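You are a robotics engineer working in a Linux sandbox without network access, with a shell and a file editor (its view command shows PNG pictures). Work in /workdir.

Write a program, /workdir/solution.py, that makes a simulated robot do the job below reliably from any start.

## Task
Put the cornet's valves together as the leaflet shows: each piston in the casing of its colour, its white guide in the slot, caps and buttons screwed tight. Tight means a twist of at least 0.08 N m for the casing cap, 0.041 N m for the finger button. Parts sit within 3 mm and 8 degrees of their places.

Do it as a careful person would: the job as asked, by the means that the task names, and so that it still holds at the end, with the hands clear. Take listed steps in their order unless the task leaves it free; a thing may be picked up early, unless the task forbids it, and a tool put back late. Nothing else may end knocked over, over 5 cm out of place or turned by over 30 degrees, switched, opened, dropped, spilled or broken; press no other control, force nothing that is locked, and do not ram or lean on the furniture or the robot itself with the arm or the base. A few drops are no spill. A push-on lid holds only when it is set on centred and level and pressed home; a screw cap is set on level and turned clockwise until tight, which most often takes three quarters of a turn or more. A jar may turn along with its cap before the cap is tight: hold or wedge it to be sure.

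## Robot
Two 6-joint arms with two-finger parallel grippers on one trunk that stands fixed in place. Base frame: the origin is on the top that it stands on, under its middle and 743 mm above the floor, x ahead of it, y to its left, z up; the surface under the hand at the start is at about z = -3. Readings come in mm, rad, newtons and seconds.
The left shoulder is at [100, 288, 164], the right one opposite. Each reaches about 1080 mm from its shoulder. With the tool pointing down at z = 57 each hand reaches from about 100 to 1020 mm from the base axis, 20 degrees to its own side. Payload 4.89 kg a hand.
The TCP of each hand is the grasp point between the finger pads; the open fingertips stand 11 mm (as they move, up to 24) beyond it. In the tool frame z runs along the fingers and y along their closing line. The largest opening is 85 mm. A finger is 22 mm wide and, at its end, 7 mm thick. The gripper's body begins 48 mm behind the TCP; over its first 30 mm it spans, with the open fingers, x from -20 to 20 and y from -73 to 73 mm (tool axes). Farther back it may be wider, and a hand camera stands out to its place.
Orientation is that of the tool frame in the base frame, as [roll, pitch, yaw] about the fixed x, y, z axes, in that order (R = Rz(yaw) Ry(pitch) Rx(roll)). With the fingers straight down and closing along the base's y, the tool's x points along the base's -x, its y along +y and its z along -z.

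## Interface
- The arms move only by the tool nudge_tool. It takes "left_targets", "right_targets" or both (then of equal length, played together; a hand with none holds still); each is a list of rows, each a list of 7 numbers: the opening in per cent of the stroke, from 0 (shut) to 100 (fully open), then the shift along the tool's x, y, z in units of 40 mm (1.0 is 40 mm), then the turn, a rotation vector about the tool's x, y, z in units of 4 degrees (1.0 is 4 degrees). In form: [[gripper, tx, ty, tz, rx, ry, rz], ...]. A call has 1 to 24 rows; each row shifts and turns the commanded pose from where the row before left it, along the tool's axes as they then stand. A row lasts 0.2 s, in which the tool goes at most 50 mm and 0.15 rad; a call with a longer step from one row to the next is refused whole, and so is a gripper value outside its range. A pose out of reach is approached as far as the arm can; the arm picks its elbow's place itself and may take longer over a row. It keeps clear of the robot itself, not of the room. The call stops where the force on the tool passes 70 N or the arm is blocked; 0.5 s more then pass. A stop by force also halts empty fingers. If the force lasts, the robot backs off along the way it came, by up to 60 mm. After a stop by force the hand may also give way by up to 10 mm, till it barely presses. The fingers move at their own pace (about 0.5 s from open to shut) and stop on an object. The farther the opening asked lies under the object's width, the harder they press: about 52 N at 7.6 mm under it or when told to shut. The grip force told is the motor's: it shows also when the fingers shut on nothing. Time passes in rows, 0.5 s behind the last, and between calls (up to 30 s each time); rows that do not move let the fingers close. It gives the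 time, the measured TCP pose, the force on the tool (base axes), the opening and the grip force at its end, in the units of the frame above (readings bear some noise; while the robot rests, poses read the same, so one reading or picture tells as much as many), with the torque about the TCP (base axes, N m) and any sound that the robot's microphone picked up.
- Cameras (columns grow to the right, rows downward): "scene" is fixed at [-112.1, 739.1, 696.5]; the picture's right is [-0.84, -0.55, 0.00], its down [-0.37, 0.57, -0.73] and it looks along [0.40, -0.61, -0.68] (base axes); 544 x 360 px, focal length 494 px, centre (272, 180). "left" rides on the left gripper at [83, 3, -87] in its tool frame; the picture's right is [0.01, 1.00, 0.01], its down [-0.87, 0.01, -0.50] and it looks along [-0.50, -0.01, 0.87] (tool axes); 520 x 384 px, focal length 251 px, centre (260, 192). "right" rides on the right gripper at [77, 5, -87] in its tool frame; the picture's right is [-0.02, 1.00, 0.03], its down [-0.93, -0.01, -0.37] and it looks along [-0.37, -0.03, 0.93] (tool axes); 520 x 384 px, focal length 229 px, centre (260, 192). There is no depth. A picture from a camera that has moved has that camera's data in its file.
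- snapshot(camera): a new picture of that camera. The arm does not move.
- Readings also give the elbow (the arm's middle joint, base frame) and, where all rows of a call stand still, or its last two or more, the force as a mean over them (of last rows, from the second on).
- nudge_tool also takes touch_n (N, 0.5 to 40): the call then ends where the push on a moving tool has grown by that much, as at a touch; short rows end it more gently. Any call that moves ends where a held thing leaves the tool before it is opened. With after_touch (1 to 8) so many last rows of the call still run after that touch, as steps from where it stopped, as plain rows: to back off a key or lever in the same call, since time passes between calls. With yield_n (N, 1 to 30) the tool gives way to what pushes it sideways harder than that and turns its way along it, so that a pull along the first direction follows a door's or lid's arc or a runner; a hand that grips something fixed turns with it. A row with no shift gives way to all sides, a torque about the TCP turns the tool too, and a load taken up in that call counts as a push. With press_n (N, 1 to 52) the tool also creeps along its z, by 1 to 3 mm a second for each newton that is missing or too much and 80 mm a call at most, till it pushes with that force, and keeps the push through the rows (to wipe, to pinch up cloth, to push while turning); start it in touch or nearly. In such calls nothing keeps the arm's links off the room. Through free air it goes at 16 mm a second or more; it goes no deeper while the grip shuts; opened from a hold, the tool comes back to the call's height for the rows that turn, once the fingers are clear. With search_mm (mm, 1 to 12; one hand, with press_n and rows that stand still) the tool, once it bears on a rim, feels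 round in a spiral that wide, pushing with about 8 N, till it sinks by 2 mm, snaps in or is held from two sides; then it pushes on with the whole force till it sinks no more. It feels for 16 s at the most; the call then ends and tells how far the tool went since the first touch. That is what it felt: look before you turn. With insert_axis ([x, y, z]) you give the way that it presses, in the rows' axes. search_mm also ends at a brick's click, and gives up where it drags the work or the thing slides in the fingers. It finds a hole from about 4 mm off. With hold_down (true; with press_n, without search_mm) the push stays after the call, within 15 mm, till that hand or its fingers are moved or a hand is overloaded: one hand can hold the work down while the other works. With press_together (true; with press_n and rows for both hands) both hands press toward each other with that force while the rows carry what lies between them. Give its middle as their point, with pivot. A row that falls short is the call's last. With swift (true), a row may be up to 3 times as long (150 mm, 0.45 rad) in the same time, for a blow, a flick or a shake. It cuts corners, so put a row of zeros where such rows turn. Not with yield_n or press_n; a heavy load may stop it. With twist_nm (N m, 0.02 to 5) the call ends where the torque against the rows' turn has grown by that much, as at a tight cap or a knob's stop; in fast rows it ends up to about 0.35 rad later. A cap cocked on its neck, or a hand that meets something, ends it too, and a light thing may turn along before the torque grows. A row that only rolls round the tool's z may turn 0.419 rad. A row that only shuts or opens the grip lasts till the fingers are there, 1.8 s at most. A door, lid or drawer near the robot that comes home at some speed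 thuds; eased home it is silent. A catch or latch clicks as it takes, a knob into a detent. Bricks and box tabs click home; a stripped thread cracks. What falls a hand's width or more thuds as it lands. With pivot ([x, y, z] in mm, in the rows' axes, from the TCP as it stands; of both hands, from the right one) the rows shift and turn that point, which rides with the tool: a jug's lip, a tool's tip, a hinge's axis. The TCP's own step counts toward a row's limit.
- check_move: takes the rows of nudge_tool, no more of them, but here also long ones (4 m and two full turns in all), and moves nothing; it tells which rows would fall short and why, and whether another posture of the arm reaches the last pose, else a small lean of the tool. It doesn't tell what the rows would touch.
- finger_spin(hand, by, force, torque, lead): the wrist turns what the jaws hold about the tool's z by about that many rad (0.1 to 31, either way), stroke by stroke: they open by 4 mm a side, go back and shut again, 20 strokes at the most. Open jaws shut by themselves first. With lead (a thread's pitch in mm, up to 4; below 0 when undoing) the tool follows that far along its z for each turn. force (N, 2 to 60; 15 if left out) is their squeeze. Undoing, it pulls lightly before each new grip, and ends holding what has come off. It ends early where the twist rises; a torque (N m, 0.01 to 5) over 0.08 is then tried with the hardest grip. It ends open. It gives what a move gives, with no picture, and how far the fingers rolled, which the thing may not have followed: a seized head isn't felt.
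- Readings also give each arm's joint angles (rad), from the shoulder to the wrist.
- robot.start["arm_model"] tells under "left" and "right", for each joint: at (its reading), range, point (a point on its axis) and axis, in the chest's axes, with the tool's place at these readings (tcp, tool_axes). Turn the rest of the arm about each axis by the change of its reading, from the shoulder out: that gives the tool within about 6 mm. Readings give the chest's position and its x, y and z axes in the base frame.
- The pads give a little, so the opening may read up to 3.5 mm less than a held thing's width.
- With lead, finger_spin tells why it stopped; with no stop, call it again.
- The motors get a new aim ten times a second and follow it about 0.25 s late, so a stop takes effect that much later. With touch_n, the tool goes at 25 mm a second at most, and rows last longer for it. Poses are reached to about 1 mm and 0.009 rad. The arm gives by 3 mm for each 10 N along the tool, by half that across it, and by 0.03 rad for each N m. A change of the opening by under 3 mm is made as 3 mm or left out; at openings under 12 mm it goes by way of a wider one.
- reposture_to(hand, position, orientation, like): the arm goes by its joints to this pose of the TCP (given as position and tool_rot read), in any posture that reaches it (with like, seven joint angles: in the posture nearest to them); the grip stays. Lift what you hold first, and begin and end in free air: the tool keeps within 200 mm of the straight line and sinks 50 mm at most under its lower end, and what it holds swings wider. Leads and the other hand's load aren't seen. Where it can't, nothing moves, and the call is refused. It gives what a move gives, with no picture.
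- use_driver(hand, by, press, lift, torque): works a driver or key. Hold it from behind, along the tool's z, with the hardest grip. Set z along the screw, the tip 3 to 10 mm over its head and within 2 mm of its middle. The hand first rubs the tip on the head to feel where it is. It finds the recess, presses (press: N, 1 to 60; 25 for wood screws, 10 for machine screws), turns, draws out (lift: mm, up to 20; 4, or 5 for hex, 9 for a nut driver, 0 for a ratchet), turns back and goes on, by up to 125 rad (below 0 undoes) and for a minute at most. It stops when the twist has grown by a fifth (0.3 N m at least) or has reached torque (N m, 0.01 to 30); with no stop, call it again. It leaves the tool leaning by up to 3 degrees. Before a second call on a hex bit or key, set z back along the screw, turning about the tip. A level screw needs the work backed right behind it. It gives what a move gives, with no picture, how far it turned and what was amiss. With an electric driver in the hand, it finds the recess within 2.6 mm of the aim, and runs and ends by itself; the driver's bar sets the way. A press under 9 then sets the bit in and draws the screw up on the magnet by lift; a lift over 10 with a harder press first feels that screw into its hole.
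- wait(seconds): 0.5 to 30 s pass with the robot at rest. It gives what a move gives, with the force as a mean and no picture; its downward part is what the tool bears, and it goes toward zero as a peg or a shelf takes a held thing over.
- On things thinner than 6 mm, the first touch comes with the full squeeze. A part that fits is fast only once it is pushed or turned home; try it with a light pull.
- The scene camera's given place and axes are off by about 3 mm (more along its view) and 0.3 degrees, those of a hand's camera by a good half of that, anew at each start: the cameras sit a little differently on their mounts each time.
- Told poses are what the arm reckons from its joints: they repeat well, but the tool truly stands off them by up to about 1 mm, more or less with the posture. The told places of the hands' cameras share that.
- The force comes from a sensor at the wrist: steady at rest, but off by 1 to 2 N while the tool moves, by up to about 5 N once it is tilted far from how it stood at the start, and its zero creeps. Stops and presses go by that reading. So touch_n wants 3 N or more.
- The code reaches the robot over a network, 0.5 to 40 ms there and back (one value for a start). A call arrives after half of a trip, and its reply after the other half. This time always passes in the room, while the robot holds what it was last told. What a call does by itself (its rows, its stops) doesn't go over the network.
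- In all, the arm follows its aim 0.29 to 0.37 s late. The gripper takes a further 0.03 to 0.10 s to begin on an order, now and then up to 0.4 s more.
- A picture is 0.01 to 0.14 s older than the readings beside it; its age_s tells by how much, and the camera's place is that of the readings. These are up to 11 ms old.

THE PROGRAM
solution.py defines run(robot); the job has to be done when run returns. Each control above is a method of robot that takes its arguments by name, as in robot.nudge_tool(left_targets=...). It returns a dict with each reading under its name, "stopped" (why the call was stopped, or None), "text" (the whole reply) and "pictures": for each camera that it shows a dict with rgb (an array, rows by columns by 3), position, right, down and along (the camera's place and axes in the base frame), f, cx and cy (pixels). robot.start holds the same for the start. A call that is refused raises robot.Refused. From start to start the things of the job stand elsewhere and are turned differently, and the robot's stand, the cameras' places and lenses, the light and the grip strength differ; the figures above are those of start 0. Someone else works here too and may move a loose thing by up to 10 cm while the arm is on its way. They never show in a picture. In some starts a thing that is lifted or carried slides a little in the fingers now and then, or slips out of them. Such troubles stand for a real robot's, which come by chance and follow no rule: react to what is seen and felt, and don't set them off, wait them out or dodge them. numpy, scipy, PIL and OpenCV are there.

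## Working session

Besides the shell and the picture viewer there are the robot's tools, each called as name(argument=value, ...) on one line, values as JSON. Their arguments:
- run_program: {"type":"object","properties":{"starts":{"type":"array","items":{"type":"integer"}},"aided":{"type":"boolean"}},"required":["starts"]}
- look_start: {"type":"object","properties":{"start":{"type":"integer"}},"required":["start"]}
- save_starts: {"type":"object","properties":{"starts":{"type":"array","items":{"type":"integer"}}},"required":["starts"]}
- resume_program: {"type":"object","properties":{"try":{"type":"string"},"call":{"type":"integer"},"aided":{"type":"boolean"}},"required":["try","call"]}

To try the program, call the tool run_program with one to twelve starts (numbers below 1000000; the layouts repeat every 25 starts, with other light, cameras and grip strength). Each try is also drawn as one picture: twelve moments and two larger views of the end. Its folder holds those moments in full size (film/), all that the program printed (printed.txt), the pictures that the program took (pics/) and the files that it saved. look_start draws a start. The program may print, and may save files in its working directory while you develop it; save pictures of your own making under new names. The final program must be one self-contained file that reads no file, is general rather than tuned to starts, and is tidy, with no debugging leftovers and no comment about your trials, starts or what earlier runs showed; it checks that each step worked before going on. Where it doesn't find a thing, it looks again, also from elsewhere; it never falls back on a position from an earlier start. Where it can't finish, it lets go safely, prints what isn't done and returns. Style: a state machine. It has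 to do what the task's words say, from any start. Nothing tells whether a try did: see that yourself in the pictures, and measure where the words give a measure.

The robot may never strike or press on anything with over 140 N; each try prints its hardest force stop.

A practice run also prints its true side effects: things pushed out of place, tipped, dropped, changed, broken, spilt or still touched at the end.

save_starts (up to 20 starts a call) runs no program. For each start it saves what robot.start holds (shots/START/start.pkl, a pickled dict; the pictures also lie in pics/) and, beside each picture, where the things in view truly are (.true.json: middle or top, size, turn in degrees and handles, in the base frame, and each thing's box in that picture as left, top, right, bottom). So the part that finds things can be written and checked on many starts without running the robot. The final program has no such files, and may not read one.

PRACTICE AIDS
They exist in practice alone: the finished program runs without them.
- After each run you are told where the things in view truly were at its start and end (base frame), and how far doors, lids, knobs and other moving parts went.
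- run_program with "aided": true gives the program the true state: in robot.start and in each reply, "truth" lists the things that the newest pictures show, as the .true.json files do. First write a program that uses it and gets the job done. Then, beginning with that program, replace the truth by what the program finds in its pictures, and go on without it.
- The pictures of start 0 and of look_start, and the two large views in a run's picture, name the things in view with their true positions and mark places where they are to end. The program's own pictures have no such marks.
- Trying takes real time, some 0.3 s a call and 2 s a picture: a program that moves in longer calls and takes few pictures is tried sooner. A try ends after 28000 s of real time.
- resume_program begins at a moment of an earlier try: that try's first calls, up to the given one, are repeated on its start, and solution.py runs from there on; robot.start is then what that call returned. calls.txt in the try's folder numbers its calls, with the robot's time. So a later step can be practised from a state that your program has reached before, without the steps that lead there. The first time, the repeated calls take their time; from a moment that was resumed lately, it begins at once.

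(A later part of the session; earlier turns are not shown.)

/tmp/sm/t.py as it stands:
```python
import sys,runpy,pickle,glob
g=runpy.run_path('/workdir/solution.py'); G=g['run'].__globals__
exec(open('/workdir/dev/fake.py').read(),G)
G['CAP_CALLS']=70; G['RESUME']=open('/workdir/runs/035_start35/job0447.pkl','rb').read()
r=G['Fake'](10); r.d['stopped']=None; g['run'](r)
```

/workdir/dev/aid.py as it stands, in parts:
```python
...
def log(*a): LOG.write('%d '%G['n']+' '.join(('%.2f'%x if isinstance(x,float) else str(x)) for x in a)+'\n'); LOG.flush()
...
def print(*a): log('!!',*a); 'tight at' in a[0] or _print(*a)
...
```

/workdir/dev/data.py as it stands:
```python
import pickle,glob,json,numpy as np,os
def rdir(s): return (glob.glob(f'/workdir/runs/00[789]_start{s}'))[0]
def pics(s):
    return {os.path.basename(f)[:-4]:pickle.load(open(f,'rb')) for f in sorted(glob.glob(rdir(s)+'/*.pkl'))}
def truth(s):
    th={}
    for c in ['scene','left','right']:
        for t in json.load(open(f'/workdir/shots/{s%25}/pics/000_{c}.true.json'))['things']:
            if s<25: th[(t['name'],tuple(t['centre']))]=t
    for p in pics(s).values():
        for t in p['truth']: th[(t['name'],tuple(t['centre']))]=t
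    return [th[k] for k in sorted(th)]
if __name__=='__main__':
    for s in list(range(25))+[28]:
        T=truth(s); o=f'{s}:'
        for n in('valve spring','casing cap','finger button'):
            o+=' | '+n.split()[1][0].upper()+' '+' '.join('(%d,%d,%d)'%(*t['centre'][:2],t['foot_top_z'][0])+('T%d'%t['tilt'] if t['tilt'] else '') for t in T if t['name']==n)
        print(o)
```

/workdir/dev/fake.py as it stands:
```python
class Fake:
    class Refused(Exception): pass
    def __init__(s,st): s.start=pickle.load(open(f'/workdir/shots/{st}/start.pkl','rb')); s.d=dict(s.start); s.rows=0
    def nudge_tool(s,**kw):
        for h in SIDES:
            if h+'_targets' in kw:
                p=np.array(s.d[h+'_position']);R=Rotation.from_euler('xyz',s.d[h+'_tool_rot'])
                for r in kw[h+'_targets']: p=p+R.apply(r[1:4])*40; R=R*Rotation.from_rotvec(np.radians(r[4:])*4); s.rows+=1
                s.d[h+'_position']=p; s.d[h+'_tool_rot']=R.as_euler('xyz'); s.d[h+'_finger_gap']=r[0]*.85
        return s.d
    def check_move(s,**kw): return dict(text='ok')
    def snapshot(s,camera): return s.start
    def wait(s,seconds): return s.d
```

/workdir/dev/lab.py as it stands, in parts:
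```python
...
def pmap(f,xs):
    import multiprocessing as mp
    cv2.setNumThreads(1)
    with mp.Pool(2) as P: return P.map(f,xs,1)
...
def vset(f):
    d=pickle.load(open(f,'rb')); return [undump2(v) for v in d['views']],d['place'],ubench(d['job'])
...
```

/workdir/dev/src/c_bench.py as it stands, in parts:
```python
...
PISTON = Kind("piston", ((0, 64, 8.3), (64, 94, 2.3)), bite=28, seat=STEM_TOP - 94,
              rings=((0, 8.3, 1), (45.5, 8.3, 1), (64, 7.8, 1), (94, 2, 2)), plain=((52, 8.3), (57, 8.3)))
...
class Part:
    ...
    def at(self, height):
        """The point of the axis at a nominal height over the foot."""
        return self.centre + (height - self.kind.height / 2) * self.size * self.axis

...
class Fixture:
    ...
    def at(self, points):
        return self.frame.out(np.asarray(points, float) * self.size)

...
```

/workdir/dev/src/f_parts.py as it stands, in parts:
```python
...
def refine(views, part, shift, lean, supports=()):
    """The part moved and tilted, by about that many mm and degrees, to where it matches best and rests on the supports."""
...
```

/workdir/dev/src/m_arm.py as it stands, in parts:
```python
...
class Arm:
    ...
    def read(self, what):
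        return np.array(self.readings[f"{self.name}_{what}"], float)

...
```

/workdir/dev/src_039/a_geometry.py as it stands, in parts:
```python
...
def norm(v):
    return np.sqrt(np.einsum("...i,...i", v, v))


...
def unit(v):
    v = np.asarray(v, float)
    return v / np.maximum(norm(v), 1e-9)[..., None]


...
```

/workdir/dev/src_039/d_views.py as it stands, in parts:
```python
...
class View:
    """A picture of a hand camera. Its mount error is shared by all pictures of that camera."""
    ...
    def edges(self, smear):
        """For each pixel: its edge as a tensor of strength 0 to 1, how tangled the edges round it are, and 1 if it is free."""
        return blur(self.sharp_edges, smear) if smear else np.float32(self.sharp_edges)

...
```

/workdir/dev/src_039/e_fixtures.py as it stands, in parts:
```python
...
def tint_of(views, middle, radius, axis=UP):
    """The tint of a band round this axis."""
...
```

```bash
cd /workdir; cat dev/src/e_fixtures.py; cat dev/lab.py; cat dev/aid.py; cat dev/mk.sh dev/lg.sh dev/ed.py
```

```text
# ------------------------------------------------------------------------ finding the fixed things

def feature_points(views):
    """Places in the room of features that are recognised in two views."""
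    sift, found, points = cv2.SIFT_create(), [], [np.zeros((0, 3))]
    for view in views:
        grey = cv2.normalize(view.shade, None, 0, 255, cv2.NORM_MINMAX, cv2.CV_8U)
        spots, looks = sift.detectAndCompute(grey, view.clear_of().astype(np.uint8))
        if len(spots) > 2:
            sights = np.c_[(cv2.KeyPoint_convert(spots) - view.middle) / view.focal, np.ones(len(spots))]
            found.append((view.camera.p, unit(sights) @ view.camera.R.T, looks))
    for (eye_a, rays_a, looks_a), (eye_b, rays_b, looks_b) in itertools.combinations(found, 2):
        pairs = [(best.queryIdx, best.trainIdx) for best, second in cv2.BFMatcher().knnMatch(looks_a, looks_b, 2)
                 if best.distance < 0.8 * second.distance]
        if pairs:
            a, b = rays_a[[i for i, _ in pairs]], rays_b[[j for _, j in pairs]]
            normal = np.cross(a, b)
            depth = dot(np.cross(eye_b - eye_a, b), normal) / np.maximum(dot(normal, normal), 1e-9)
            meet = (np.abs(unit(normal) @ (eye_b - eye_a)) < 5) & (norm(normal) > 0.2) & (depth > 60) & (depth < 700)
            points.append((eye_a + depth[:, None] * a)[meet])
    return np.concatenate(points)


def find_leaflet(views, level):
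    """The pose of the leaflet's face, or None: the leaning plane with most features, and the sheet's outline in it."""
    points = feature_points(views)
    points = points[points[:, 2] > level + 25]
    if len(points) < 30:
        return None
    a, b, c = points[np.random.default_rng(0).integers(len(points), size=(3, 2000))]
    backs = unit(np.cross(b - a, c - a))
    backs *= -np.sign(backs[:, 2:])
    on_plane = (np.abs(backs @ points.T - dot(backs, a)[:, None]) < 6) & (np.abs(backs[:, 2:] + 0.5) < 0.3)
    points = points[on_plane[np.argmax(on_plane.sum(1))]]
    if len(points) < 25:
        return None
    back = np.linalg.svd(points - points.mean(0), full_matrices=False)[2][2]
    back *= -np.sign(back[2])
    left = unit(np.cross(UP, back))
    up, half = np.cross(back, left), np.array(LEAFLET_HALF)
    middle = points.mean(0)
    face = Pose(middle + (half[1] - (middle[2] - level) / up[2]) * up, np.stack([left, up, back], 1))
    span = np.percentile(face.into(points)[:, 0], (4, 96))
    shifts = np.arange(span[1] - half[0] - 10, span[0] + half[0] + 10, 2.0)
    if not len(shifts):
        return None
    contrast = 0
    for side in (-half[0], half[0]):
        line = face.out(grid(shifts + side, np.linspace(-140, 140, 30)))
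        seen = 0
        for view in views:
            colour, clear = blur(np.dstack([view.shade, 2 * view.tint]), 1), view.clear_of()
            jump = norm(view.sample(colour, line + 3 * left) - view.sample(colour, line - 3 * left))
            seen = seen + view.sample(clear, line)[..., None] * np.dstack([np.minimum(jump, 0.3), np.ones(jump.shape)])
        contrast = contrast + seen[..., 0].sum(1) / (seen[..., 1].sum(1) + 5)
    return face.shifted(shifts[np.argmax(contrast)] * left)


def match_print(views, leaflet):
    """Spots of the leaflet's print matched between views: spot numbers, view numbers and pixels."""
    sheet = leaflet.out(grid(np.arange(-205, 205), np.arange(-143, 143)))
    flats, usable = [], []
    for view in views:
        flat = view.sample(view.shade, sheet)
        flats.append(blur(flat, 1.2) - blur(flat, 5))
        facing = dot(unit(sheet - view.camera.p), leaflet.R[:, 2]) > 0.3
        clear = (view.sample(view.clear_of(), sheet) > 0.99) & facing
        usable.append(cv2.erode(clear.astype(np.uint8), np.ones((39, 39)), borderValue=0) > 0)
    count = np.sum(usable, 0)
    mean = (np.sum(np.multiply(flats, usable), 0) / np.maximum(count, 1)).astype(np.float32)
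    spots = cv2.goodFeaturesToTrack(mean, 150, 0.03, 12, mask=(count > 2).astype(np.uint8), blockSize=9)
    matches = []
    for spot, (column, row) in enumerate([] if spots is None else spots[:, 0].astype(int)):
        seen_in = [i for i in range(len(views)) if usable[i][row, column]]
        nearest = min(seen_in, key=lambda i: norm(views[i].camera.p - sheet[row, column]))
        patch = flats[nearest][row - 10:row + 11, column - 10:column + 11]
        found = []
        for i in seen_in:
            likeness = cv2.matchTemplate(flats[i][row - 19:row + 20, column - 19:column + 20], patch, cv2.TM_CCOEFF_NORMED)
            a, b = np.unravel_index(likeness.argmax(), likeness.shape)
            if likeness[a, b] > 0.85 and 0 < a < 18 and 0 < b < 18:
                shift = np.array([a, b]) - 9 + peak_offset(likeness[a - 1:a + 2, b - 1:b + 2])
                found.append((spot, i, views[i].project(sheet[row, column] + leaflet.R[:, :2] @ shift)))
        matches += found if len(found) > 2 else []
    return matches


def peak_offset(c):
    """Where the top of a 3 x 3 patch lies, from its middle."""
    mixed = (c[2, 2] + c[0, 0] - c[2, 0] - c[0, 2]) / 4
    curve = [[c[2, 1] + c[0, 1] - 2 * c[1, 1], mixed], [mixed, c[1, 2] + c[1, 0] - 2 * c[1, 1]]]
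    return np.clip(-np.linalg.pinv(curve) @ [c[2, 1] - c[0, 1], c[1, 2] - c[1, 0]] / 2, -1, 1)


def pad_offset(views):
    """How far the camera has to be shifted for the edges of the finger pads to appear where they do."""
    view, edges = views[0], sum(edge_tensor(np.sqrt(view.rgb.mean(-1, keepdims=True)), 0.7) for view in views)
    y, tip = view.opening / 2, fingertip(view.opening)
    outline, outward = (array[:, [2, 0, 1]] for array in border((y + 1.75, tip - 36.8), (y + 7.1, tip - 2.5), 1.3))
    weights = np.tile(1 + 4 * np.abs(outward[:, 2]), 2)
    points, ways = (np.r_[array, array * [1, -1, 1]] for array in (outline + PAD_HALF_WIDTH * EX, np.cross(outward, EX)))
    return maximise(lambda shifts: view.read_edges(edges, view.tool.out(points - shifts[:, None]), ways @ view.tool.R.T)[0] @ weights,
                    np.zeros(3), (1.5, 1, 2), 10, 400)[0]


def calibrate_camera(views, leaflet):
    """Finds a camera's mount error from the leaflet's print and the finger pads. Gives the refined leaflet, or None."""
    mount_error, scale = views[0].mount_error, np.array([2, 2, 2, 0.004, 0.004, 0.004])
    for pad_weight in (0, 3, 3):
        matches = match_print(views, leaflet)
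        if len(matches) < 40:
            return None
        spots, seen_in, pixels = (np.array(column) for column in zip(*matches))
        spots = np.unique(spots, return_inverse=True)[1]
        sights = unit(np.c_[(pixels - views[0].middle) / views[0].focal, np.ones(len(pixels))])
        by_pads = mount_error[:3] + np.clip(pad_offset(views), -1.5, 1.5)

        def triangulate(error):
            mount_error[:] = error * scale
            cameras = Pose.stack([view.camera for view in views])[seen_in]
            rays = np.einsum("nij,nj->ni", cameras.R, sights)
            aside = np.eye(3) - rays[:, :, None] * rays[:, None]
            normal, right = np.zeros((spots.max() + 1, 3, 3)), np.zeros((spots.max() + 1, 3, 1))
            np.add.at(normal, spots, aside)
            np.add.at(right, spots, aside @ cameras.p[..., None])
            points = np.linalg.solve(normal, right)[..., 0]
            ways = unit(points[spots] - cameras.p)
            misses = np.einsum("nij,nj->ni", aside, ways).ravel() * views[0].focal
            return points, np.r_[misses, 0.3 * error, np.tile(0.2 * pad_weight * (mount_error[:3] - by_pads), 40)]

        fit = least_squares(lambda error: triangulate(error)[1], mount_error / scale, loss="soft_l1", f_scale=0.2)
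        local = leaflet.into(triangulate(fit.x)[0])
        plane = least_squares(lambda c: local[:, 2] - c[0] - local[:, :2] @ c[1:], np.zeros(3), loss="cauchy").x
        leaflet = Pose(leaflet.out(plane[0] * UP), leaflet.R @ Rotation.from_rotvec([plane[2], -plane[1], 0]).as_matrix())
    return leaflet


BENCH_AREA = ((-40, -560), (660, 560))


def wood_map(view, bench):
    """How much warmer than the table each pixel is, from 0 to 1, times its weight; and that weight."""
    clear = view.clear_of(bench.uprights())
    spots = grid(*(np.arange(low, high, 12) for low, high in zip(*BENCH_AREA)), bench.level)
    warmth = view.tint @ np.float32([1, 0.25])
    on_table = view.sample(warmth, spots)[view.sample(clear, spots) > 0.99]
    if len(on_table) < 50:
        return np.zeros((*clear.shape, 2), np.float32)
    limit = max(np.median(on_table) + 0.1, 0.04)
    return np.dstack([np.clip((warmth - limit) / 0.1 + 0.5, 0, 1) * clear, clear])


def mean_over(views, maps, points, doubt=0.3):
    """The weighted mean over the views of maps that hold (value times weight, weight)."""
    seen = sum(view.sample(image, points) for view, image in zip(views, maps))
    return seen[..., 0] / (seen[..., 1] + doubt)


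def wooden_rectangles(spots, wood):
    """The length, middle and bearing of the patches of wood that are as wide as a board; the longest first."""
    wood = ndimage.binary_fill_holes(cv2.morphologyEx(wood.astype(np.uint8), cv2.MORPH_OPEN, disc(1)))
    cores, count = ndimage.label(cv2.erode(wood.astype(np.uint8), disc(10), borderValue=0))
    found = []
    for label in range(1, count + 1):
        corners = cv2.boxPoints(cv2.minAreaRect(spots[cores == label][:, :2].astype(np.float32))).astype(float)
        short, long = sorted((corners[1] - corners[0], corners[2] - corners[1]), key=norm)
        if 30 < norm(short) < 110 and 80 < norm(long) < 360:
            found.append((norm(long) + 63, np.r_[corners.mean(0), 0], float(bearing(long))))
    return sorted(found, key=lambda rectangle: -rectangle[0])


def find_boards(views, bench):
    """Puts the cornet, the piston rack and the tray on the bench. Tells whether they were found."""
    maps = [wood_map(view, bench) for view in views]
    spots = grid(*(np.arange(low, high, 3) for low, high in zip(*BENCH_AREA)), bench.level + 8)
    wood = mean_over(views, maps, spots)
    for limit in (0.77, 0.7, 0.83, 0.62, 0.88):
        boards = [(length, middle + bench.level * UP, lie) for length, middle, lie in wooden_rectangles(spots, wood > limit)]
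        if len(boards) > 2 and boards[0][0] > 310 and boards[1][0] < 240:
            break
    else:
        return False
    (length, middle, lie), *others = boards[:3]
    size = length / (2 * CORNET_BOARD[1][1])
    block = grid(np.arange(-75, 76, 10), (-12, 12), RACK_BLOCK[1][2] - 3)
    racks = [(Fixture(middle - turn(UP, lie + yaw) @ (np.mean(RACK_BOARD, 0) * [size, size, 0]), wrap(lie + yaw), size), i)
             for i, (_, middle, lie) in enumerate(others) for yaw in (0, 180)]
    bench.rack, i = max(racks, key=lambda rack: mean_over(views, maps, rack[0].at(block)).mean() + 3 * norm(
        np.std([tint_of(views, rack[0].at((x, 0, RACK_FLOOR + 55)), 4) for x in RACK_PLACES], 0)))
    bench.cornet = max((Fixture(middle, wrap(lie + yaw), size) for yaw in (-90, 90)),
                       key=lambda cornet: cornet.frame.into(bench.rack.origin)[1])     # the rack is at the mouthpiece's end
    bench.tray = Fixture(others[1 - i][1], bench.cornet.yaw + wrap(2 * (others[1 - i][2] - bench.cornet.yaw)) / 2)
    for band in (8, 3, 1.5):
        maps = [wood_map(view, bench) for view in views]
        bench.cornet = fit_board(views, maps, bench.cornet, CORNET_BOARD, band, True)
        bench.level = bench.cornet.origin[2]
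        for name, corners, size in (("rack", RACK_BOARD, bench.size), ("tray", TRAY_BOARD, 1.0)):
            board = getattr(bench, name)
            board = Fixture(np.r_[board.origin[:2], bench.level], board.yaw, size)
            setattr(bench, name, fit_board(views, maps, board, corners, band, False))
    return True


def fit_board(views, maps, board, corners, band, any_size):
    """Moves a board till its outline parts wood from table in all views."""
    edge, outward = border(*corners, 14)

    def score(rows):
        frames, inner, outer = Pose(rows[:, :3], turn(UP, rows[:, 3])), 0, 0
        ways = outward @ np.swapaxes(frames.R, 1, 2)
        for view, wood in zip(views, maps):
            far_side = dot(board.frame.into(view.camera.p) - edge * board.size, outward) < 0
            outline = frames.out((edge + np.outer(far_side, UP) * corners[1][2]) * rows[:, 4, None, None])
            inner, outer = inner + view.sample(wood, outline - band * ways), outer + view.sample(wood, outline + band * ways)
        return ((inner[..., 0] + 0.5) / (inner[..., 1] + 1) - (outer[..., 0] + 0.5) / (outer[..., 1] + 1)).mean(1)

    spread = band * np.array([0.7, 0.7, 0.5 * any_size, 0.25, 0.003 * any_size])
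    best = maximise(score, [*board.origin, board.yaw, board.size], spread, 6, 120)[0]
    return Fixture(best[:3], best[3], best[4])


def fit_rims(views, cornet):
    """The cornet as placed by the bright rims of its casings, and how well they match, up to 1."""
    ways, middles = heading(np.arange(-160, 161, 10)), grid(0, CASING_PLACES).reshape(-1, 1, 3)

    def score(rows):
        frames, total = Pose(rows[:, :3], turn(UP, rows[:, 3])), 0
        rings = [frames.out((middles + radius * ways).reshape(-1, 3) * rows[:, 4, None, None])
                 for radius in (BORE - width, (BORE + NECK) / 2, NECK + width)]
        for view, shade in zip(views, shades):
            inside, rim, outside = (view.sample(shade, ring) for ring in rings)
            total += (np.tanh(2 * (rim - inside)) + np.tanh(2 * (rim - outside))).mean(1) / 2
        return total / len(views) - 0.02 * (rows[:, 3] - cornet.yaw) ** 2

    best = np.r_[cornet.at(RIM_HEIGHT * UP), cornet.yaw, cornet.size]
    for width, share in ((1.5, 1), (0.6, 0.25)):
        shades = [blur(view.shade, 0.8 * width) for view in views]
        best, match = maximise(score, best, share * np.array([2, 2, 3, 0.5, 0.015]), 10)
    return Fixture(best[:3] - RIM_HEIGHT * best[4] * UP, best[3], best[4]), match


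def tint_of(views, middle, radius, axis=UP):
    """The tint of a band round this axis."""
    ways = heading(np.arange(0, 360, 10))[:, :2] @ np.array(across(axis))
    tints = [np.zeros((1, 2))]
    for view in views:
        sight = view.camera.p - middle
        points = middle + radius * ways[ways @ unit(sight - dot(sight, axis) * axis) > 0.7] + np.outer((-3, 0, 3), axis)[:, None]
        tints.append(view.sample(view.tint, points)[view.sample(view.clear_of(), points) > 0.99])
    return np.median(np.concatenate(tints), 0)


def name_colours(tints):
    """The colours, all different, that suit these tints best."""
    return max(itertools.permutations(HUES, len(tints)), key=lambda names: sum(heading(HUES[name])[:2] @ unit(tint) for name, tint in zip(names, tints)))
import sys,glob,pickle,time,os
sys.path.insert(0,'/workdir/dev')
import data; sys.stdout.reconfigure(line_buffering=True)
for f in sorted(glob.glob('/workdir/dev/src/*.py')): exec(compile(open(f).read(),f,'exec'))
np.set_printoptions(suppress=True,linewidth=200,precision=2)
def old_views(s):
    err={h:np.zeros(6) for h in 'lr'}; out={}
    for n,p in data.pics(s).items():
        if n=='sc': continue
        side=1 if n[0]=='l' else -1; T=Pose(p['tcp'],p['R']); O=Pose(np.array([520,-290.*side,400]),tool_axes(0))
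        arms=[Cone(a-r*unit(b-a),b+r*unit(b-a),r+8) for sd,t in((side,T),(-side,O)) for a,b,r in arm_shape(sd,joint_angles(sd,t))[1][:3]]
        out[n]=View(p,T,p['gap'],err[n[0]],arms)
    return out
def tile(ims,cols,name='/workdir/dev/m.png'):
    H=max(i.shape[0] for i in ims);W=max(i.shape[1] for i in ims)
    out=np.zeros((-(-len(ims)//cols)*H,cols*W,3),np.uint8)
    for k,i in enumerate(ims): out[k//cols*H:k//cols*H+i.shape[0],k%cols*W:k%cols*W+i.shape[1]]=i if i.ndim==3 else i[...,None]
    cv2.imwrite(name,out)
def pmap(f,xs):
    import multiprocessing as mp
    cv2.setNumThreads(1)
    with mp.Pool(2) as P: return P.map(f,xs,1)
def undump(d,err): return View(d['pic'],Pose(*d['tool']),d['opening'],err,[Cone(*a) for a in d['arms']])
def views(s):
    fs=sorted(glob.glob(f'/workdir/runs/*_start{s}/survey.pkl'))
    if not fs: return old_views(s)
    err={h:np.zeros(6) for h in 'lr'}
    return {n:undump(d,err[n[0]]) for n,d in pickle.load(open(fs[-1],'rb')).items()}
def calibrated(s):
    V=views(s); (p,R),e=pickle.load(open('/workdir/dev/cal.pkl','rb'))[s]; b=Bench(); b.leaflet=Pose(p,R)
    for h in 'lr': V[h+'0'].mount_error[:]=e[h]
    return V,b
def undump2(d):
    v=undump(d,d['err']); v.truth=d.get('truth'); return v
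def closeups(s):
    d=pickle.load(open(sorted(glob.glob(f'/workdir/runs/*_start{s}/close.pkl'))[-1],'rb')); b=Bench(); b.leaflet=Pose(*d['leaflet']); b.cornet,b.rack,b.tray=[Fixture(*f) for f in d['boards']]; b.level=b.cornet.origin[2]
    b.fixed=b.fixed_things(); return b,d
def true_bench(s):
    B=pickle.load(open('/workdir/dev/boards.pkl','rb')); C=pickle.load(open('/workdir/dev/cal.pkl','rb'))
    t=Bench(); t.cornet,t.rack,t.tray=[Fixture(*f) for f in B[s]]; t.leaflet=Pose(*C[s][0]); T=data.truth(s)
    t.level=float([x for x in T if x['name']=='leaflet'][0]['foot_top_z'][0]); t.tray=replace(t.tray,yaw=t.cornet.yaw)
    for f in(t.cornet,t.rack,t.tray): f.origin[2]=t.level
    K={'spring':SPRING,'piston':PISTON,'cap':CAP,'button':BUTTON}
    for x in T:
        w=x['name'].split()
        if w[-1] in K and w[0] in('valve','casing','finger')+tuple(HUES):
            t.parts.append(Part(K[w[-1]],t.size,np.array(x['centre'],float),turn(heading(x['yaw']),x['tilt'])@UP,*((w[0],heading(x['yaw']-90)) if w[1]=='piston' else ())))
    t.fixed=t.fixed_things(); return t
def crop(v,c,r=26,n=120,pts=None,gain=True):
    uv=v.project(c); k=n/2/(r*v.focal/norm(v.camera.p-c)); up=unit(v.project(c+UP)-uv); M=k*np.array([[-up[1],up[0]],[-up[0],-up[1]]]); M=np.c_[M,n/2-M@uv]
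    im=cv2.warpAffine(v.rgb[...,::-1],M,(n,n),flags=cv2.INTER_CUBIC)
    if gain: im=(255*(im/255.)**min(1,np.log(.42)/np.log(np.median(im)/255+.01))).astype(np.uint8)
    if pts is not None:
        for p in v.project(pts)@M[:,:2].T+M[:,2]:
            x,y=np.rint(p).astype(int)
            if 0<=x<n and 0<=y<n: im[y,x]=(255,0,255)
    return im
def survey(s): return [undump2(x) for x in pickle.load(open(sorted(glob.glob(f'/workdir/runs/*_start{s}/survey.pkl'))[-1],'rb')).values()]
SET=[2,3,5,9,12,14,21,22,24]
def rec_bench(s):
    t=true_bench(s)
    if s not in SET: return t
    f=f'/workdir/dev/rec{s}.pkl'; b,d=closeups(s)
    if not os.path.exists(f):
        c,m=fit_rims([undump2(x) for x in d['casings']['left']],b.cornet); b.cornet=c; b.level=c.origin[2]; b.rack.origin[2]=b.tray.origin[2]=b.level; b.fixed=b.fixed_things()
        P=[recognise([undump2(x) for x in vs],b,np.array(x['centre'],float)) for x,vs in d['parts'] if 'piston' not in x['name']]
        pickle.dump(((c.origin,c.yaw,c.size),[(ORDER.index(p.kind),p.centre,p.axis,p.strength) for p in P]),open(f,'wb'))
    c,P=pickle.load(open(f,'rb')); b.cornet=Fixture(*c); b.level=c[0][2]; b.rack.origin[2]=b.tray.origin[2]=b.level; b.fixed=b.fixed_things()
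    b.parts=[Part(ORDER[k],b.size,c,a if abs(a[2])<.99 else np.sign(a[2])*UP) for k,c,a,st in P if st>5]+[p for p in t.parts if p.kind is PISTON]
    b.parts=[replace(p,axis=unit(p.axis*[1,1,0])) if abs(p.axis[2])<.15 else p for p in b.parts]
    return b
def upart(d): return d and Part(ORDER[d[0]],*d[1:])
def ubench(d):
    b=Bench(); b.level=d['level']; b.leaflet=Pose(*d['leaflet']); b.cornet,b.rack,b.tray=[Fixture(*f) for f in d['fix']]; b.parts=list(map(upart,d['parts'])); b.valves=[Valve(y,c,list(map(upart,P))) for y,c,P in d['valves']]; b.fixed=b.fixed_things(); return b
def hand(f):
    d=pickle.load(open(f,'rb')); return undump2(d['view']),upart(d['hold'])
def vset(f):
    d=pickle.load(open(f,'rb')); return [undump2(v) for v in d['views']],d['place'],ubench(d['job'])
def fake_job(f,st=0):
    exec(open('/workdir/dev/fake.py').read(),globals()); d=pickle.load(open(f,'rb')); d=d.get('job',d); r=Fake(st); j=Job(r); b=ubench(d); j.bench.__dict__.update(b.__dict__)
    for a,(p,R,o,h,e,c) in zip(j.arms,d['arms']):
        a.aim,a.opening,a.held,a.mount_error,a.cornet=Pose(p,R),o,upart(h),e,Fixture(*c)
        for dd in (r.d,a.readings): dd[a.name+'_position']=p; dd[a.name+'_tool_rot']=Rotation.from_matrix(R).as_euler('xyz'); dd[a.name+'_finger_gap']=o
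    j.hope=d['hope'].astype(float); j.spots[...,2]=j.bench.floor(j.spots); return j

import pickle,time,resource
np.set_printoptions(suppress=True,linewidth=200,precision=1)
def dump(v): return dict(pic=dict(rgb=v.rgb,position=v.told.p,right=v.told.R[:,0],down=v.told.R[:,1],along=v.told.R[:,2],f=v.focal,cx=v.middle[0]+.5,cy=v.middle[1]+.5),tool=(v.tool.p,v.tool.R),opening=v.opening,arms=[(a.start,a.start+a.axis*a.length,a.radius) for a in v.arms],err=v.mount_error.copy(),truth=getattr(v,'truth',None))
def dpart(p): return p and (ORDER.index(p.kind),p.size,p.centre,p.axis,p.colour,p.guide,p.strength,p.examined)
def upart(d): return d and Part(ORDER[d[0]],*d[1:])
def dfix(f): return f and (f.origin,f.yaw,f.size)
def ufix(f): return f and Fixture(*f)
G={'n':0,'job':None,'truth':[]}
LOG=open('log.txt','w'); RAW=open('raw.txt','w')
def log(*a): LOG.write('%d '%G['n']+' '.join(('%.2f'%x if isinstance(x,float) else str(x)) for x in a)+'\n'); LOG.flush()
_print=print
def print(*a): log('!!',*a); 'tight at' in a[0] or _print(*a)
def pp(p): return p and '%s%s T%d s%.0f'%(p.kind.name,p.centre,p.tilt,min(p.strength,999))+(' %s g%.0f'%(p.colour,bearing(p.guide)) if p.guide is not None else '')
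def near_truth(c):
    T=[t for t in G['truth'] if t['name'].split()[-1] in('spring','piston','cap','button')]
    if not T: return ''
    t=min(T,key=lambda t:norm(c-t['centre'])); return '| true %s %s T%s Y%s'%(t['name'],np.array(t['centre'])-c,t['tilt'],t['yaw'])
CAP_CALLS=2200
class Enough(BaseException): pass
class Spy:
    def __init__(s,robot): s.r=robot; s.start=robot.start; s.Refused=robot.Refused
    def __getattr__(s,n):
        def f(**k):
            G['n']+=1
            if G['n']>CAP_CALLS: raise Enough()
            r=getattr(s.r,n)(**k)
            if n=='nudge_tool': RAW.write('%d %s %s\n'%(G['n'],{a:(len(b) if isinstance(b,list) else round(b,2)) for a,b in k.items()},' '.join(str(r[list(k)[0][:-8]+'_'+w]) for w in('position','tool_rot','wrist_force','wrist_torque','finger_gap'))+' '+str(r['stopped'])[:60])); RAW.flush()
            if n=='check_move' and 'fall short' in r['text']: log('DISAGREE',r['text'][:420].replace('\n',' '))
            if n=='snapshot': G['truth']=r.get('truth') or []
            if r.get('stopped') and 'asked' not in r['stopped']: log('STOP',r['stopped'])
            if 'heard' in r['text']: log([l for l in r['text'].split('\n') if 'heard' in l][0][:90])
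            return r
        return f
def after(cls,name):
    def deco(g):
        f=getattr(cls,name) if cls else globals()[name]
        def w(*a,**k):
            r=f(*a,**k)
            try: g(r,*a,**k)
            except Exception as e: log('AID ERROR',name,repr(e))
            return r
        setattr(cls,name,w) if cls else globals().update({name:w})
    return deco
@after(Arm,'look')
def _(v,a): v.truth=G['truth']
@after(Arm,'close_on')
def _(r,a,p):
    if G['state']!='tighten' or not r: log('  close',r,a.gap,p.width,a.read('grasp_force'),a.read('wrist_force'))
@after(Arm,'move')
def _(r,a,*x,**k):
    if 'twist_nm' in k: G['tw'].append('%.0f%s/%.0f'%(1000*a.read('wrist_torque')[2],'*' if r else '',a.read('wrist_force')[2]))
@after(Fitting,'sinks')
def _(r,f,a,b,*x): log('  sinks',r,'to',float(b),'at',G.get('h'),f.offset[:2],float(f.spin),f.arm.load)
@after(Arm,'feel')
def _(r,a,*x):
    f=G['job'].fitting
    if G['state']=='check': j=G['job']; log('   proud',(a.pose.out([0,0,fingertip(a.opening)])-j.valve.at(a.cornet,j.kind.seat+j.kind.height))[2],r,a.load,a.gap)
    if f: G['h']='%.1f%s'%(f.height,'*' if r else '')
@after(Fitting,'press_to')
def _(r,f,h,p):
    if p>4.1: log('    press',float(h),float(p),'->',G.get('h'),float(f.spin),f.arm.load)
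@after(Fitting,'slide_to')
def _(r,f,h,p): log('    slide',G.get('h'),float(p),f.arm.load,f.offset)
@after(Fitting,'is_on_stem')
def _(r,f): log('  on stem',r)
@after(Fitting,'stroke_range')
def _(r,f,o): log('  range',r)
@after(Job,'close_views')
def _(r,j,a,place,*x): pickle.dump(dict(views=[dump(v) for v in r],place=place,job=djob(j)),open('views%04d.pkl'%G['n'],'wb')); log('  views',a.name,len(r),place,near_truth(place))
@after(None,'recognise')
def _(r,*a,hasty=False): hasty or log('  rec',pp(r),near_truth(r.centre))
@after(None,'guide_profile')
def _(r,V,p): G['gv']=V
@after(Job,'read_piston')
def _(r,*a): pickle.dump(dict(views=[dump(v) for v in G.pop('gv')],part=dpart(r)),open('guide%04d.pkl'%G['n'],'wb')); log('  piston',pp(r),near_truth(r.centre))
@after(None,'fit_rims')
def _(r,*a): log('  rims',r[0].at(RIM_HEIGHT*UP),r[0].yaw,'%.3f'%r[0].size,r[1])
@after(None,'seen_in_hand')
def _(r,v,h):
    pickle.dump(dict(view=dump(v),hold=dpart(h)),open('hand%04d.pkl'%G['n'],'wb')); log('  hand',pp(h),'->',r.centre-h.centre,r.tilt-h.tilt,'miss',v.tool.p-G['job'].arm.aim.p,near_truth(r.carried_by(v.tool).centre))
def djob(j):
    b=j.bench
    return dict(level=b.level,leaflet=b.leaflet and (b.leaflet.p,b.leaflet.R),fix=[dfix(f) for f in(b.cornet,b.rack,b.tray)],parts=[dpart(p) for p in b.parts],valves=[(v.place,v.colour,[dpart(p) for p in v.parts]) for v in b.valves],
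        arms=[(a.aim.p,a.aim.R,a.opening,dpart(a.held),a.mount_error,dfix(a.cornet)) for a in j.arms],hope=j.hope.astype(np.float16))
def ujob(j,d):
    b=j.bench; b.level=d['level']; b.leaflet=Pose(*d['leaflet']); b.cornet,b.rack,b.tray=map(ufix,d['fix']); b.parts=list(map(upart,d['parts'])); b.valves=[Valve(y,c,list(map(upart,P))) for y,c,P in d['valves']]; b.fixed=b.fixed_things()
    for a,(p,R,o,h,e,c) in zip(j.arms,d['arms']): a.aim,a.opening,a.held,a.mount_error,a.cornet=Pose(p,R),o,upart(h),e,ufix(c)
    j.hope=d['hope'].astype(float); j.spots[...,2]=b.floor(j.spots)
def traced(name):
    f=getattr(Job,name)
    def w(j):
        if name=='survey' and RESUME: ujob(j,pickle.loads(RESUME)); return State.CHOOSE
        if name=='choose': pickle.dump(djob(j),open('job%04d.pkl'%G['n'],'wb'))
        G['state']=name; G['tw']=[]
        if name!='choose': log(name.upper(),j.arm.name,'t%.0f cpu%.0f mem%d'%(j.arm.readings['t'],time.process_time(),resource.getrusage(0).ru_maxrss//1000))
        try: r=f(j)
        finally:
            if G['tw']: log('  tw',' '.join(G['tw']))
            if name=='survey': pickle.dump({a.name[0]+str(i):dump(v) for a in j.arms for i,v in enumerate(j.overview[a])},open('overview.pkl','wb'))
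        if name=='choose': log('CHOOSE',j.kind.name,j.valve.colour,pp(j.part))
        if name=='sight_valves': log([(v.place,v.colour) for v in j.bench.valves],'level',j.bench.level,'\n   '+'; '.join(pp(p) for p in sorted(j.bench.parts,key=lambda p:-p.strength)[3:15]))
        return r
    setattr(Job,name,w)
for _s in State:
    if _s is not State.END: traced(_s.name.lower())
RESUME=None
def run(robot):
    G['job']=Job(Spy(robot))
    try: G['job'].run()
    except Enough: print('CALL CAP')
    except Exception as e:
        import traceback; log(traceback.format_exc()); raise SystemExit('CRASH '+repr(e))
#!/bin/bash
# mk.sh [job pickle to resume from]
cd /workdir; cat dev/src/*.py dev/aid.py > solution.py
[ -n "$1" ] && python3 -c "
import sys,zlib,base64; print('import zlib,base64; RESUME=zlib.decompress(base64.b64decode(%r)); G[\"n\"]=%d'%(base64.b64encode(zlib.compress(open('$1','rb').read())),int('$1'[-8:-4])))" >> solution.py
python3 -m pyflakes solution.py 2>/dev/null | grep -v "redefinition" ; python3 -m py_compile solution.py
#!/bin/bash
# compact log
for d in "$@"; do echo == $d; cut -c1-150 $d/log.txt | grep  "piston piston\|hand piston\|press\|slide\|sinks\|!!\|SET_D\|SEARCH\|STOP\|stem False\|proud\|close False.* [0-9]*\.[0-9]* [1-9]" | sed 's/ 0.00 / /; s/-> \[0. 0. 0.\]//' | awk '/sinks False/{printf "%s ",$7; next}{print}'; done
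def sub(f,a,b):
    import glob
    f=glob.glob('/workdir/dev/src/'+f+'*')[0] if '/' not in f else f
    s=open(f).read(); assert s.count(a)==1,(f,a,s.count(a)); open(f,'w').write(s.replace(a,b))
```

```bash
cd /workdir; ls -t dev/*.py | head -12; cat dev/t_rack.py; cat dev/t_smoke.py; grep -n "CHOOSE piston" runs/041_start25/log.txt | cut -c1-140 | head -60; du -sh runs; df -h /workdir | tail -1
```

```text
dev/t.py
dev/t2.py
dev/t_rack.py
dev/t_self.py
dev/e16.py
dev/aid.py
dev/t_hand2.py
dev/t_route.py
dev/carve2.py
dev/carve.py
dev/t_v.py
dev/t_b.py
exec(open('dev/lab.py').read())
def fit_rack(views,bench):
    places=np.array([p.centre for p in bench.racked_pistons()])
    views=[v for v in views if v.sample(v.clear_of(),places).min()>.9]
    views=sorted(views,key=lambda v:norm(v.camera.p-places[1]))[:5]
    shifts=grid(*[np.arange(-21,22,1.5)]*2).reshape(-1,3)
    sc=sum(evidence(views,PISTON,bench.size,p+shifts,UP,1.0) for p in places); i=np.argmax(sc)
    return shifts[i],sc[i],sc[norm(shifts-shifts[i])>6].max(),len(views)
def one(d):
    J=sorted(glob.glob(d+'/job*.pkl'))
    if not J or not os.path.exists(d+'/overview.pkl'): return
    b=ubench(pickle.load(open(J[0],'rb'))); O=[undump2(x) for x in pickle.load(open(d+'/overview.pkl','rb')).values()]
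    T={t['name']:np.array(t['centre']) for v in O for t in v.truth or [] if 'piston' in t['name']}
    e=np.mean(list(T.values()),0)-b.racked_pistons()[1].centre; s,a,a2,n=fit_rack(O,b)
    return '%s err %s -> %s sc %.0f/%.0f n%d'%(d[5:],e[:2].round(1),(e-s)[:2].round(1),a,a2,n)
print('\n'.join(x for x in pmap(one,sorted(glob.glob('runs/03[5-9]_*')+glob.glob('runs/04[1-9]_*'))) if x))
exec(open('dev/lab.py').read())
for f in sys.argv[1:]:
    j=fake_job(f); V,place,b=vset(f); j.close_views=lambda *a,**k:list(V)
    print(j.choose(),j.kind.name,j.part.centre); j.part=min(j.bench.parts,key=lambda p:norm(p.centre-place)); t0=time.time()
    if j.part.kind is PISTON:
        for a in j.arms: a.look_around=lambda *a,**k:[]
    print(j.examine(),j.part.kind.name,j.part.strength,'%.1fs'%(time.time()-t0),[(p.kind.name[0],int(min(p.strength,999)),p.examined) for p in j.bench.parts if p.credit>18]); print(j.search(),j.recover())
45:230 CHOOSE piston red piston[214.1 423.1  60.7] T0 s999
50:266 CHOOSE piston red piston[214.1 423.1  60.7] T0 s999
60:328 CHOOSE piston red piston[273.3 416.5  60.7] T0 s999
63:345 CHOOSE piston red piston[231.4 302.8  16.4] T80 s12
66:364 CHOOSE piston red piston[332.4 409.8  60.7] T0 s999
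69:383 CHOOSE piston red piston[231.4 302.8  16.4] T80 s12
72:397 CHOOSE piston red piston[231.4 302.8  16.4] T80 s12
75:415 CHOOSE piston red piston[231.4 302.8  16.4] T80 s12
78:434 CHOOSE piston red piston[ -25.7 -512.1    6.1] T90 s11
81:452 CHOOSE piston red piston[ -25.7 -512.1    6.1] T90 s11
89:485 CHOOSE piston red piston[110.7 324.1   5.7] T89 s20
103:526 CHOOSE piston red piston[320.   20.   47.9] T0 s27
120:576 CHOOSE piston red piston[210.4 409.6  60.5] T0 s16 blue g-153
123:591 CHOOSE piston red piston[210.4 409.6  60.5] T0 s16 blue g-153
126:610 CHOOSE piston red piston[210.4 409.6  60.5] T0 s16 blue g-153
129:630 CHOOSE piston red piston[209.9 296.9   5.4] T89 s19
137:683 CHOOSE piston red piston[154.5 494.5   7. ] T90 s14
141:716 CHOOSE piston red piston[-45.6 336.2   9.1] T101 s11
144:735 CHOOSE piston red piston[-45.6 336.2   9.1] T101 s11
147:751 CHOOSE piston red piston[-24.3 324.8   8.4] T101 s12
153:771 CHOOSE piston red piston[266.6 402.4  55.9] T4 s10
156:792 CHOOSE piston red piston[266.6 402.4  55.9] T4 s10
173:837 CHOOSE piston green piston[ -28.6 -514.     7.9] T90 s9
176:857 CHOOSE piston green piston[ -28.6 -514.     7.9] T90 s9
179:875 CHOOSE piston green piston[ -28.6 -514.     7.9] T90 s9
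182:894 CHOOSE piston green piston[ -28.6 -514.     7.9] T90 s9
185:911 CHOOSE piston green piston[ -28.6 -514.     7.9] T90 s9
188:929 CHOOSE piston green piston[ -28.6 -514.     7.9] T90 s9
193:956 CHOOSE piston green piston[ -29.9 -513.     7.1] T90 s13
198:980 CHOOSE piston green piston[ -29.8 -513.6    7.6] T90 s13
203:1004 CHOOSE piston green piston[ -29.4 -513.2    7. ] T90 s13
208:1028 CHOOSE piston green piston[ -25.  -513.     7.7] T90 s13
212:1060 CHOOSE piston green piston[ 197.8 -551.4   13.8] T79 s21
215:1079 CHOOSE piston green piston[  94.1 -541.2    4.7] T90 s16
218:1096 CHOOSE piston green piston[ 122.7 -525.2    4.6] T89 s13
221:1113 CHOOSE piston green piston[  97.1 -563.8   29.8] T60 s12
224:1132 CHOOSE piston green piston[ 152.3 -509.3    8.7] T101 s11
227:1149 CHOOSE piston green piston[-45.4 305.6   8.6] T101 s8
230:1168 CHOOSE piston green piston[  93.9 -209.3   14.9] T78 s8
234:1186 CHOOSE piston green piston[ 132.9 -315.5    4.7] T89 s8
237:1202 CHOOSE piston green piston[125.1 -85.4  17.7] T89 s15
240:1221 CHOOSE piston green piston[ 148.5 -101.4    5.6] T90 s8
243:1238 CHOOSE piston green piston[-45.4 305.6   8.6] T101 s8
251:1261 CHOOSE piston green piston[282.7 446.1  16. ] T92 s8
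254:1278 CHOOSE piston green piston[263.2 294.3   7.3] T90 s20
258:1315 CHOOSE piston green piston[194.5 302.1   8.1] T89 s16
262:1355 CHOOSE piston green piston[154.  452.3  15.5] T78 s16
265:1374 CHOOSE piston green piston[184.2 429.5  25. ] T76 s13
268:1391 CHOOSE piston green piston[199.9 301.7   7.8] T89 s15
272:1427 CHOOSE piston green piston[658.7 -97.1   9.4] T101 s7
276:1465 CHOOSE piston green piston[ 143.6 -417.5   30. ] T58 s7
279:1484 CHOOSE piston green piston[-36.  445.9   5.4] T92 s7
283:1502 CHOOSE piston green piston[-36.5 452.6   6.3] T90 s20
287:1518 CHOOSE piston green piston[-35.  454.8   2.4] T90 s22
291:1534 CHOOSE piston green piston[-34.  455.1   1.5] T90 s23
295:1550 CHOOSE piston green piston[-34.  452.    1.5] T93 s22
299:1566 CHOOSE piston green piston[-33.6 459.9   1.1] T93 s24
303:1582 CHOOSE piston green piston[-33.7 459.6   1.6] T90 s28
307:1598 CHOOSE piston green piston[-34.2 463.    2. ] T90 s27
311:1614 CHOOSE piston green piston[-34.3 462.9   2.2] T90 s27
8.1G	runs
/dev/vda        252G  9.6G   72G  12% /
```

```bash
cd /workdir; cat dev/t.py; cat dev/t_pis.py
```

```text
exec(open('dev/lab.py').read()); import re
cases=[]
for d in ['runs/041_start25','runs/039_start53','runs/039_start25','runs/041_start53']:
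    st=None
    for l in open(d+'/log.txt'):
        w=l.split()
        if len(w)<3: continue
        if w[1]=='CHOOSE': pis='piston[' in l
        if w[1] in('EXAMINE','SEARCH'): st=w[1]
        if w[1]=='views' and st=='EXAMINE' and pis: cases.append((d,int(w[0])))
def one(c):
    V,place,b=vset('%s/views%04d.pkl'%c); g=min([p for p in b.parts if p.kind is PISTON],key=lambda p:norm(p.at(62)-place))
    if len(V)<2: return
    p=refine(V,g,(2,2,1),2*bool(g.tilt)); T=[norm(p.centre-t['centre']) for v in V for t in v.truth if 'piston' in t['name']]+[999]
    t=[tint_of(V,p.at(h),8.3*p.size,p.axis) for h in(52,30)]
    if p.strength>3: print(c[0][5:],c[1],p.centre.round(),'T%d g%.0f s%.0f'%(p.tilt,g.strength,p.strength),'d%.0f'%min(T),t[0],'%.2f %.2f'%(norm(t[0]),(t[0]-t[1])@unit(t[0])))
pmap(one,cases)
exec(open('dev/lab.py').read())
def one(f):
    V,place,b=vset(f)
    if len(V)<2: return
    g=grid(*(np.arange(low, high, 3) for low, high in zip(*BENCH_AREA))); g[...,2]=b.floor(g); t0=time.process_time()
    T=[t for v in V for t in v.truth if t['name']=='green piston']
    clears=[v.clear_of(b.uprights()) for v in V]; sh=lambda p: sum(v.sample(c,p)*np.minimum(220/norm(p-v.camera.p),1)**2 for v,c in zip(V,clears))
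    G=sorted([guess_at(V,clears,b,s,[PISTON]) for s in tangled_spots(V,clears,g,sh(g+8*UP)>.8)],key=lambda p:-p.strength)
    c=lambda p:norm(tint_of(V,p.at(54),8.3*p.size,p.axis)-tint_of(V,p.at(30),8.3*p.size,p.axis))
    print(f[-8:-4],'sharp %.1f'%sh(np.array([495,268,0.])),'%.0fs'%(time.process_time()-t0),' '.join('%sT%d/%d/%.2f'%('*%.0f*'%norm(p.centre-T[0]['centre']) if T and norm(p.centre-T[0]['centre'])<50 else '',p.tilt,p.strength,c(p)) for p in G[:7])); View.edges.cache_clear()
fs=[f for f in sorted(glob.glob('runs/029_start8/views*.pkl')) if int(f[-8:-4])>=420]
near=[f for f in fs[:80] if norm(pickle.load(open(f,'rb'))['place']-[495,268,0])<230]
pmap(one,near[:10]+fs[1:7])
```

```bash
cd /workdir; cat > dev/t_band.py <<'E'
exec(open('dev/lab.py').read()); import re
cases=[]
for d in sorted(glob.glob('runs/03[589]_*')+glob.glob('runs/041_*')):
    st=None
    for l in open(d+'/log.txt'):
        w=l.split()
        if len(w)<3: continue
        if w[1]=='CHOOSE': pis='piston[' in l
        if w[1] in('EXAMINE','SEARCH'): st=w[1]
        if w[1]=='views' and st=='EXAMINE' and pis: cases.append((d,int(w[0])))
def one(c):
    V,place,b=vset('%s/views%04d.pkl'%c); g=min([p for p in b.parts if p.kind is PISTON],key=lambda p:norm(p.at(62)-place))
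    if len(V)<2: return
    p=refine(V,g,(2,2,1),2*bool(g.tilt)); T=[norm(p.centre-t['centre']) for v in V for t in v.truth if 'piston' in t['name']]+[999]
    t=[tint_of(V,p.at(h),8.3*p.size,p.axis) for h in(52,30)]; View.edges.cache_clear()
    return (c[0][5:],c[1],int(p.tilt),int(p.strength),int(min(T)),round(norm(t[0])+(t[0]-t[1])@unit(t[0]),2))
R=[r for r in pmap(one,cases) if r and r[3]>5]
T=sorted([r for r in R if r[4]<14],key=lambda r:r[5]); F=sorted([r for r in R if r[4]>=14],key=lambda r:-r[5])
print(len(T),T[:10]); print(len(F),F[:14])
E
time OMP_NUM_THREADS=1 python3 dev/t_band.py
```

```text
150 [('041_start25', 285, 0, 12, 2, np.float64(0.0)), ('041_start25', 250, 0, 11, 3, np.float64(0.3)), ('041_start53', 871, 0, 14, 1, np.float64(0.39)), ('041_start53', 763, 0, 17, 1, np.float64(0.44)), ('041_start53', 1058, 0, 18, 1, np.float64(0.44)), ('039_start49', 492, 0, 35, 1, np.float64(0.45)), ('041_start53', 256, 0, 14, 2, np.float64(0.5)), ('039_start53', 786, 0, 40, 10, np.float64(0.55)), ('041_start53', 658, 0, 18, 1, np.float64(0.55)), ('039_start53', 879, 0, 68, 1, np.float64(0.57))]
51 [('038_start49', 336, 0, 35, 999, np.float64(0.5)), ('039_start53', 547, 0, 22, 18, np.float64(0.37)), ('039_start53', 594, 0, 23, 17, np.float64(0.34)), ('041_start25', 649, 82, 13, 133, np.float64(0.29)), ('041_start25', 1887, 92, 21, 371, np.float64(0.26)), ('041_start25', 1871, 92, 25, 372, np.float64(0.25)), ('041_start25', 1502, 89, 19, 374, np.float64(0.24)), ('041_start25', 1566, 93, 23, 373, np.float64(0.24)), ('041_start25', 1647, 89, 25, 375, np.float64(0.24)), ('041_start25', 1855, 94, 24, 371, np.float64(0.23)), ('041_start25', 1550, 93, 21, 373, np.float64(0.22)), ('041_start25', 1582, 91, 28, 420, np.float64(0.22)), ('041_start25', 1663, 92, 25, 374, np.float64(0.22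)), ('041_start25', 1695, 92, 27, 421, np.float64(0.22))]
real	0m21.264s
user	0m39.453s
sys	0m2.166s
```

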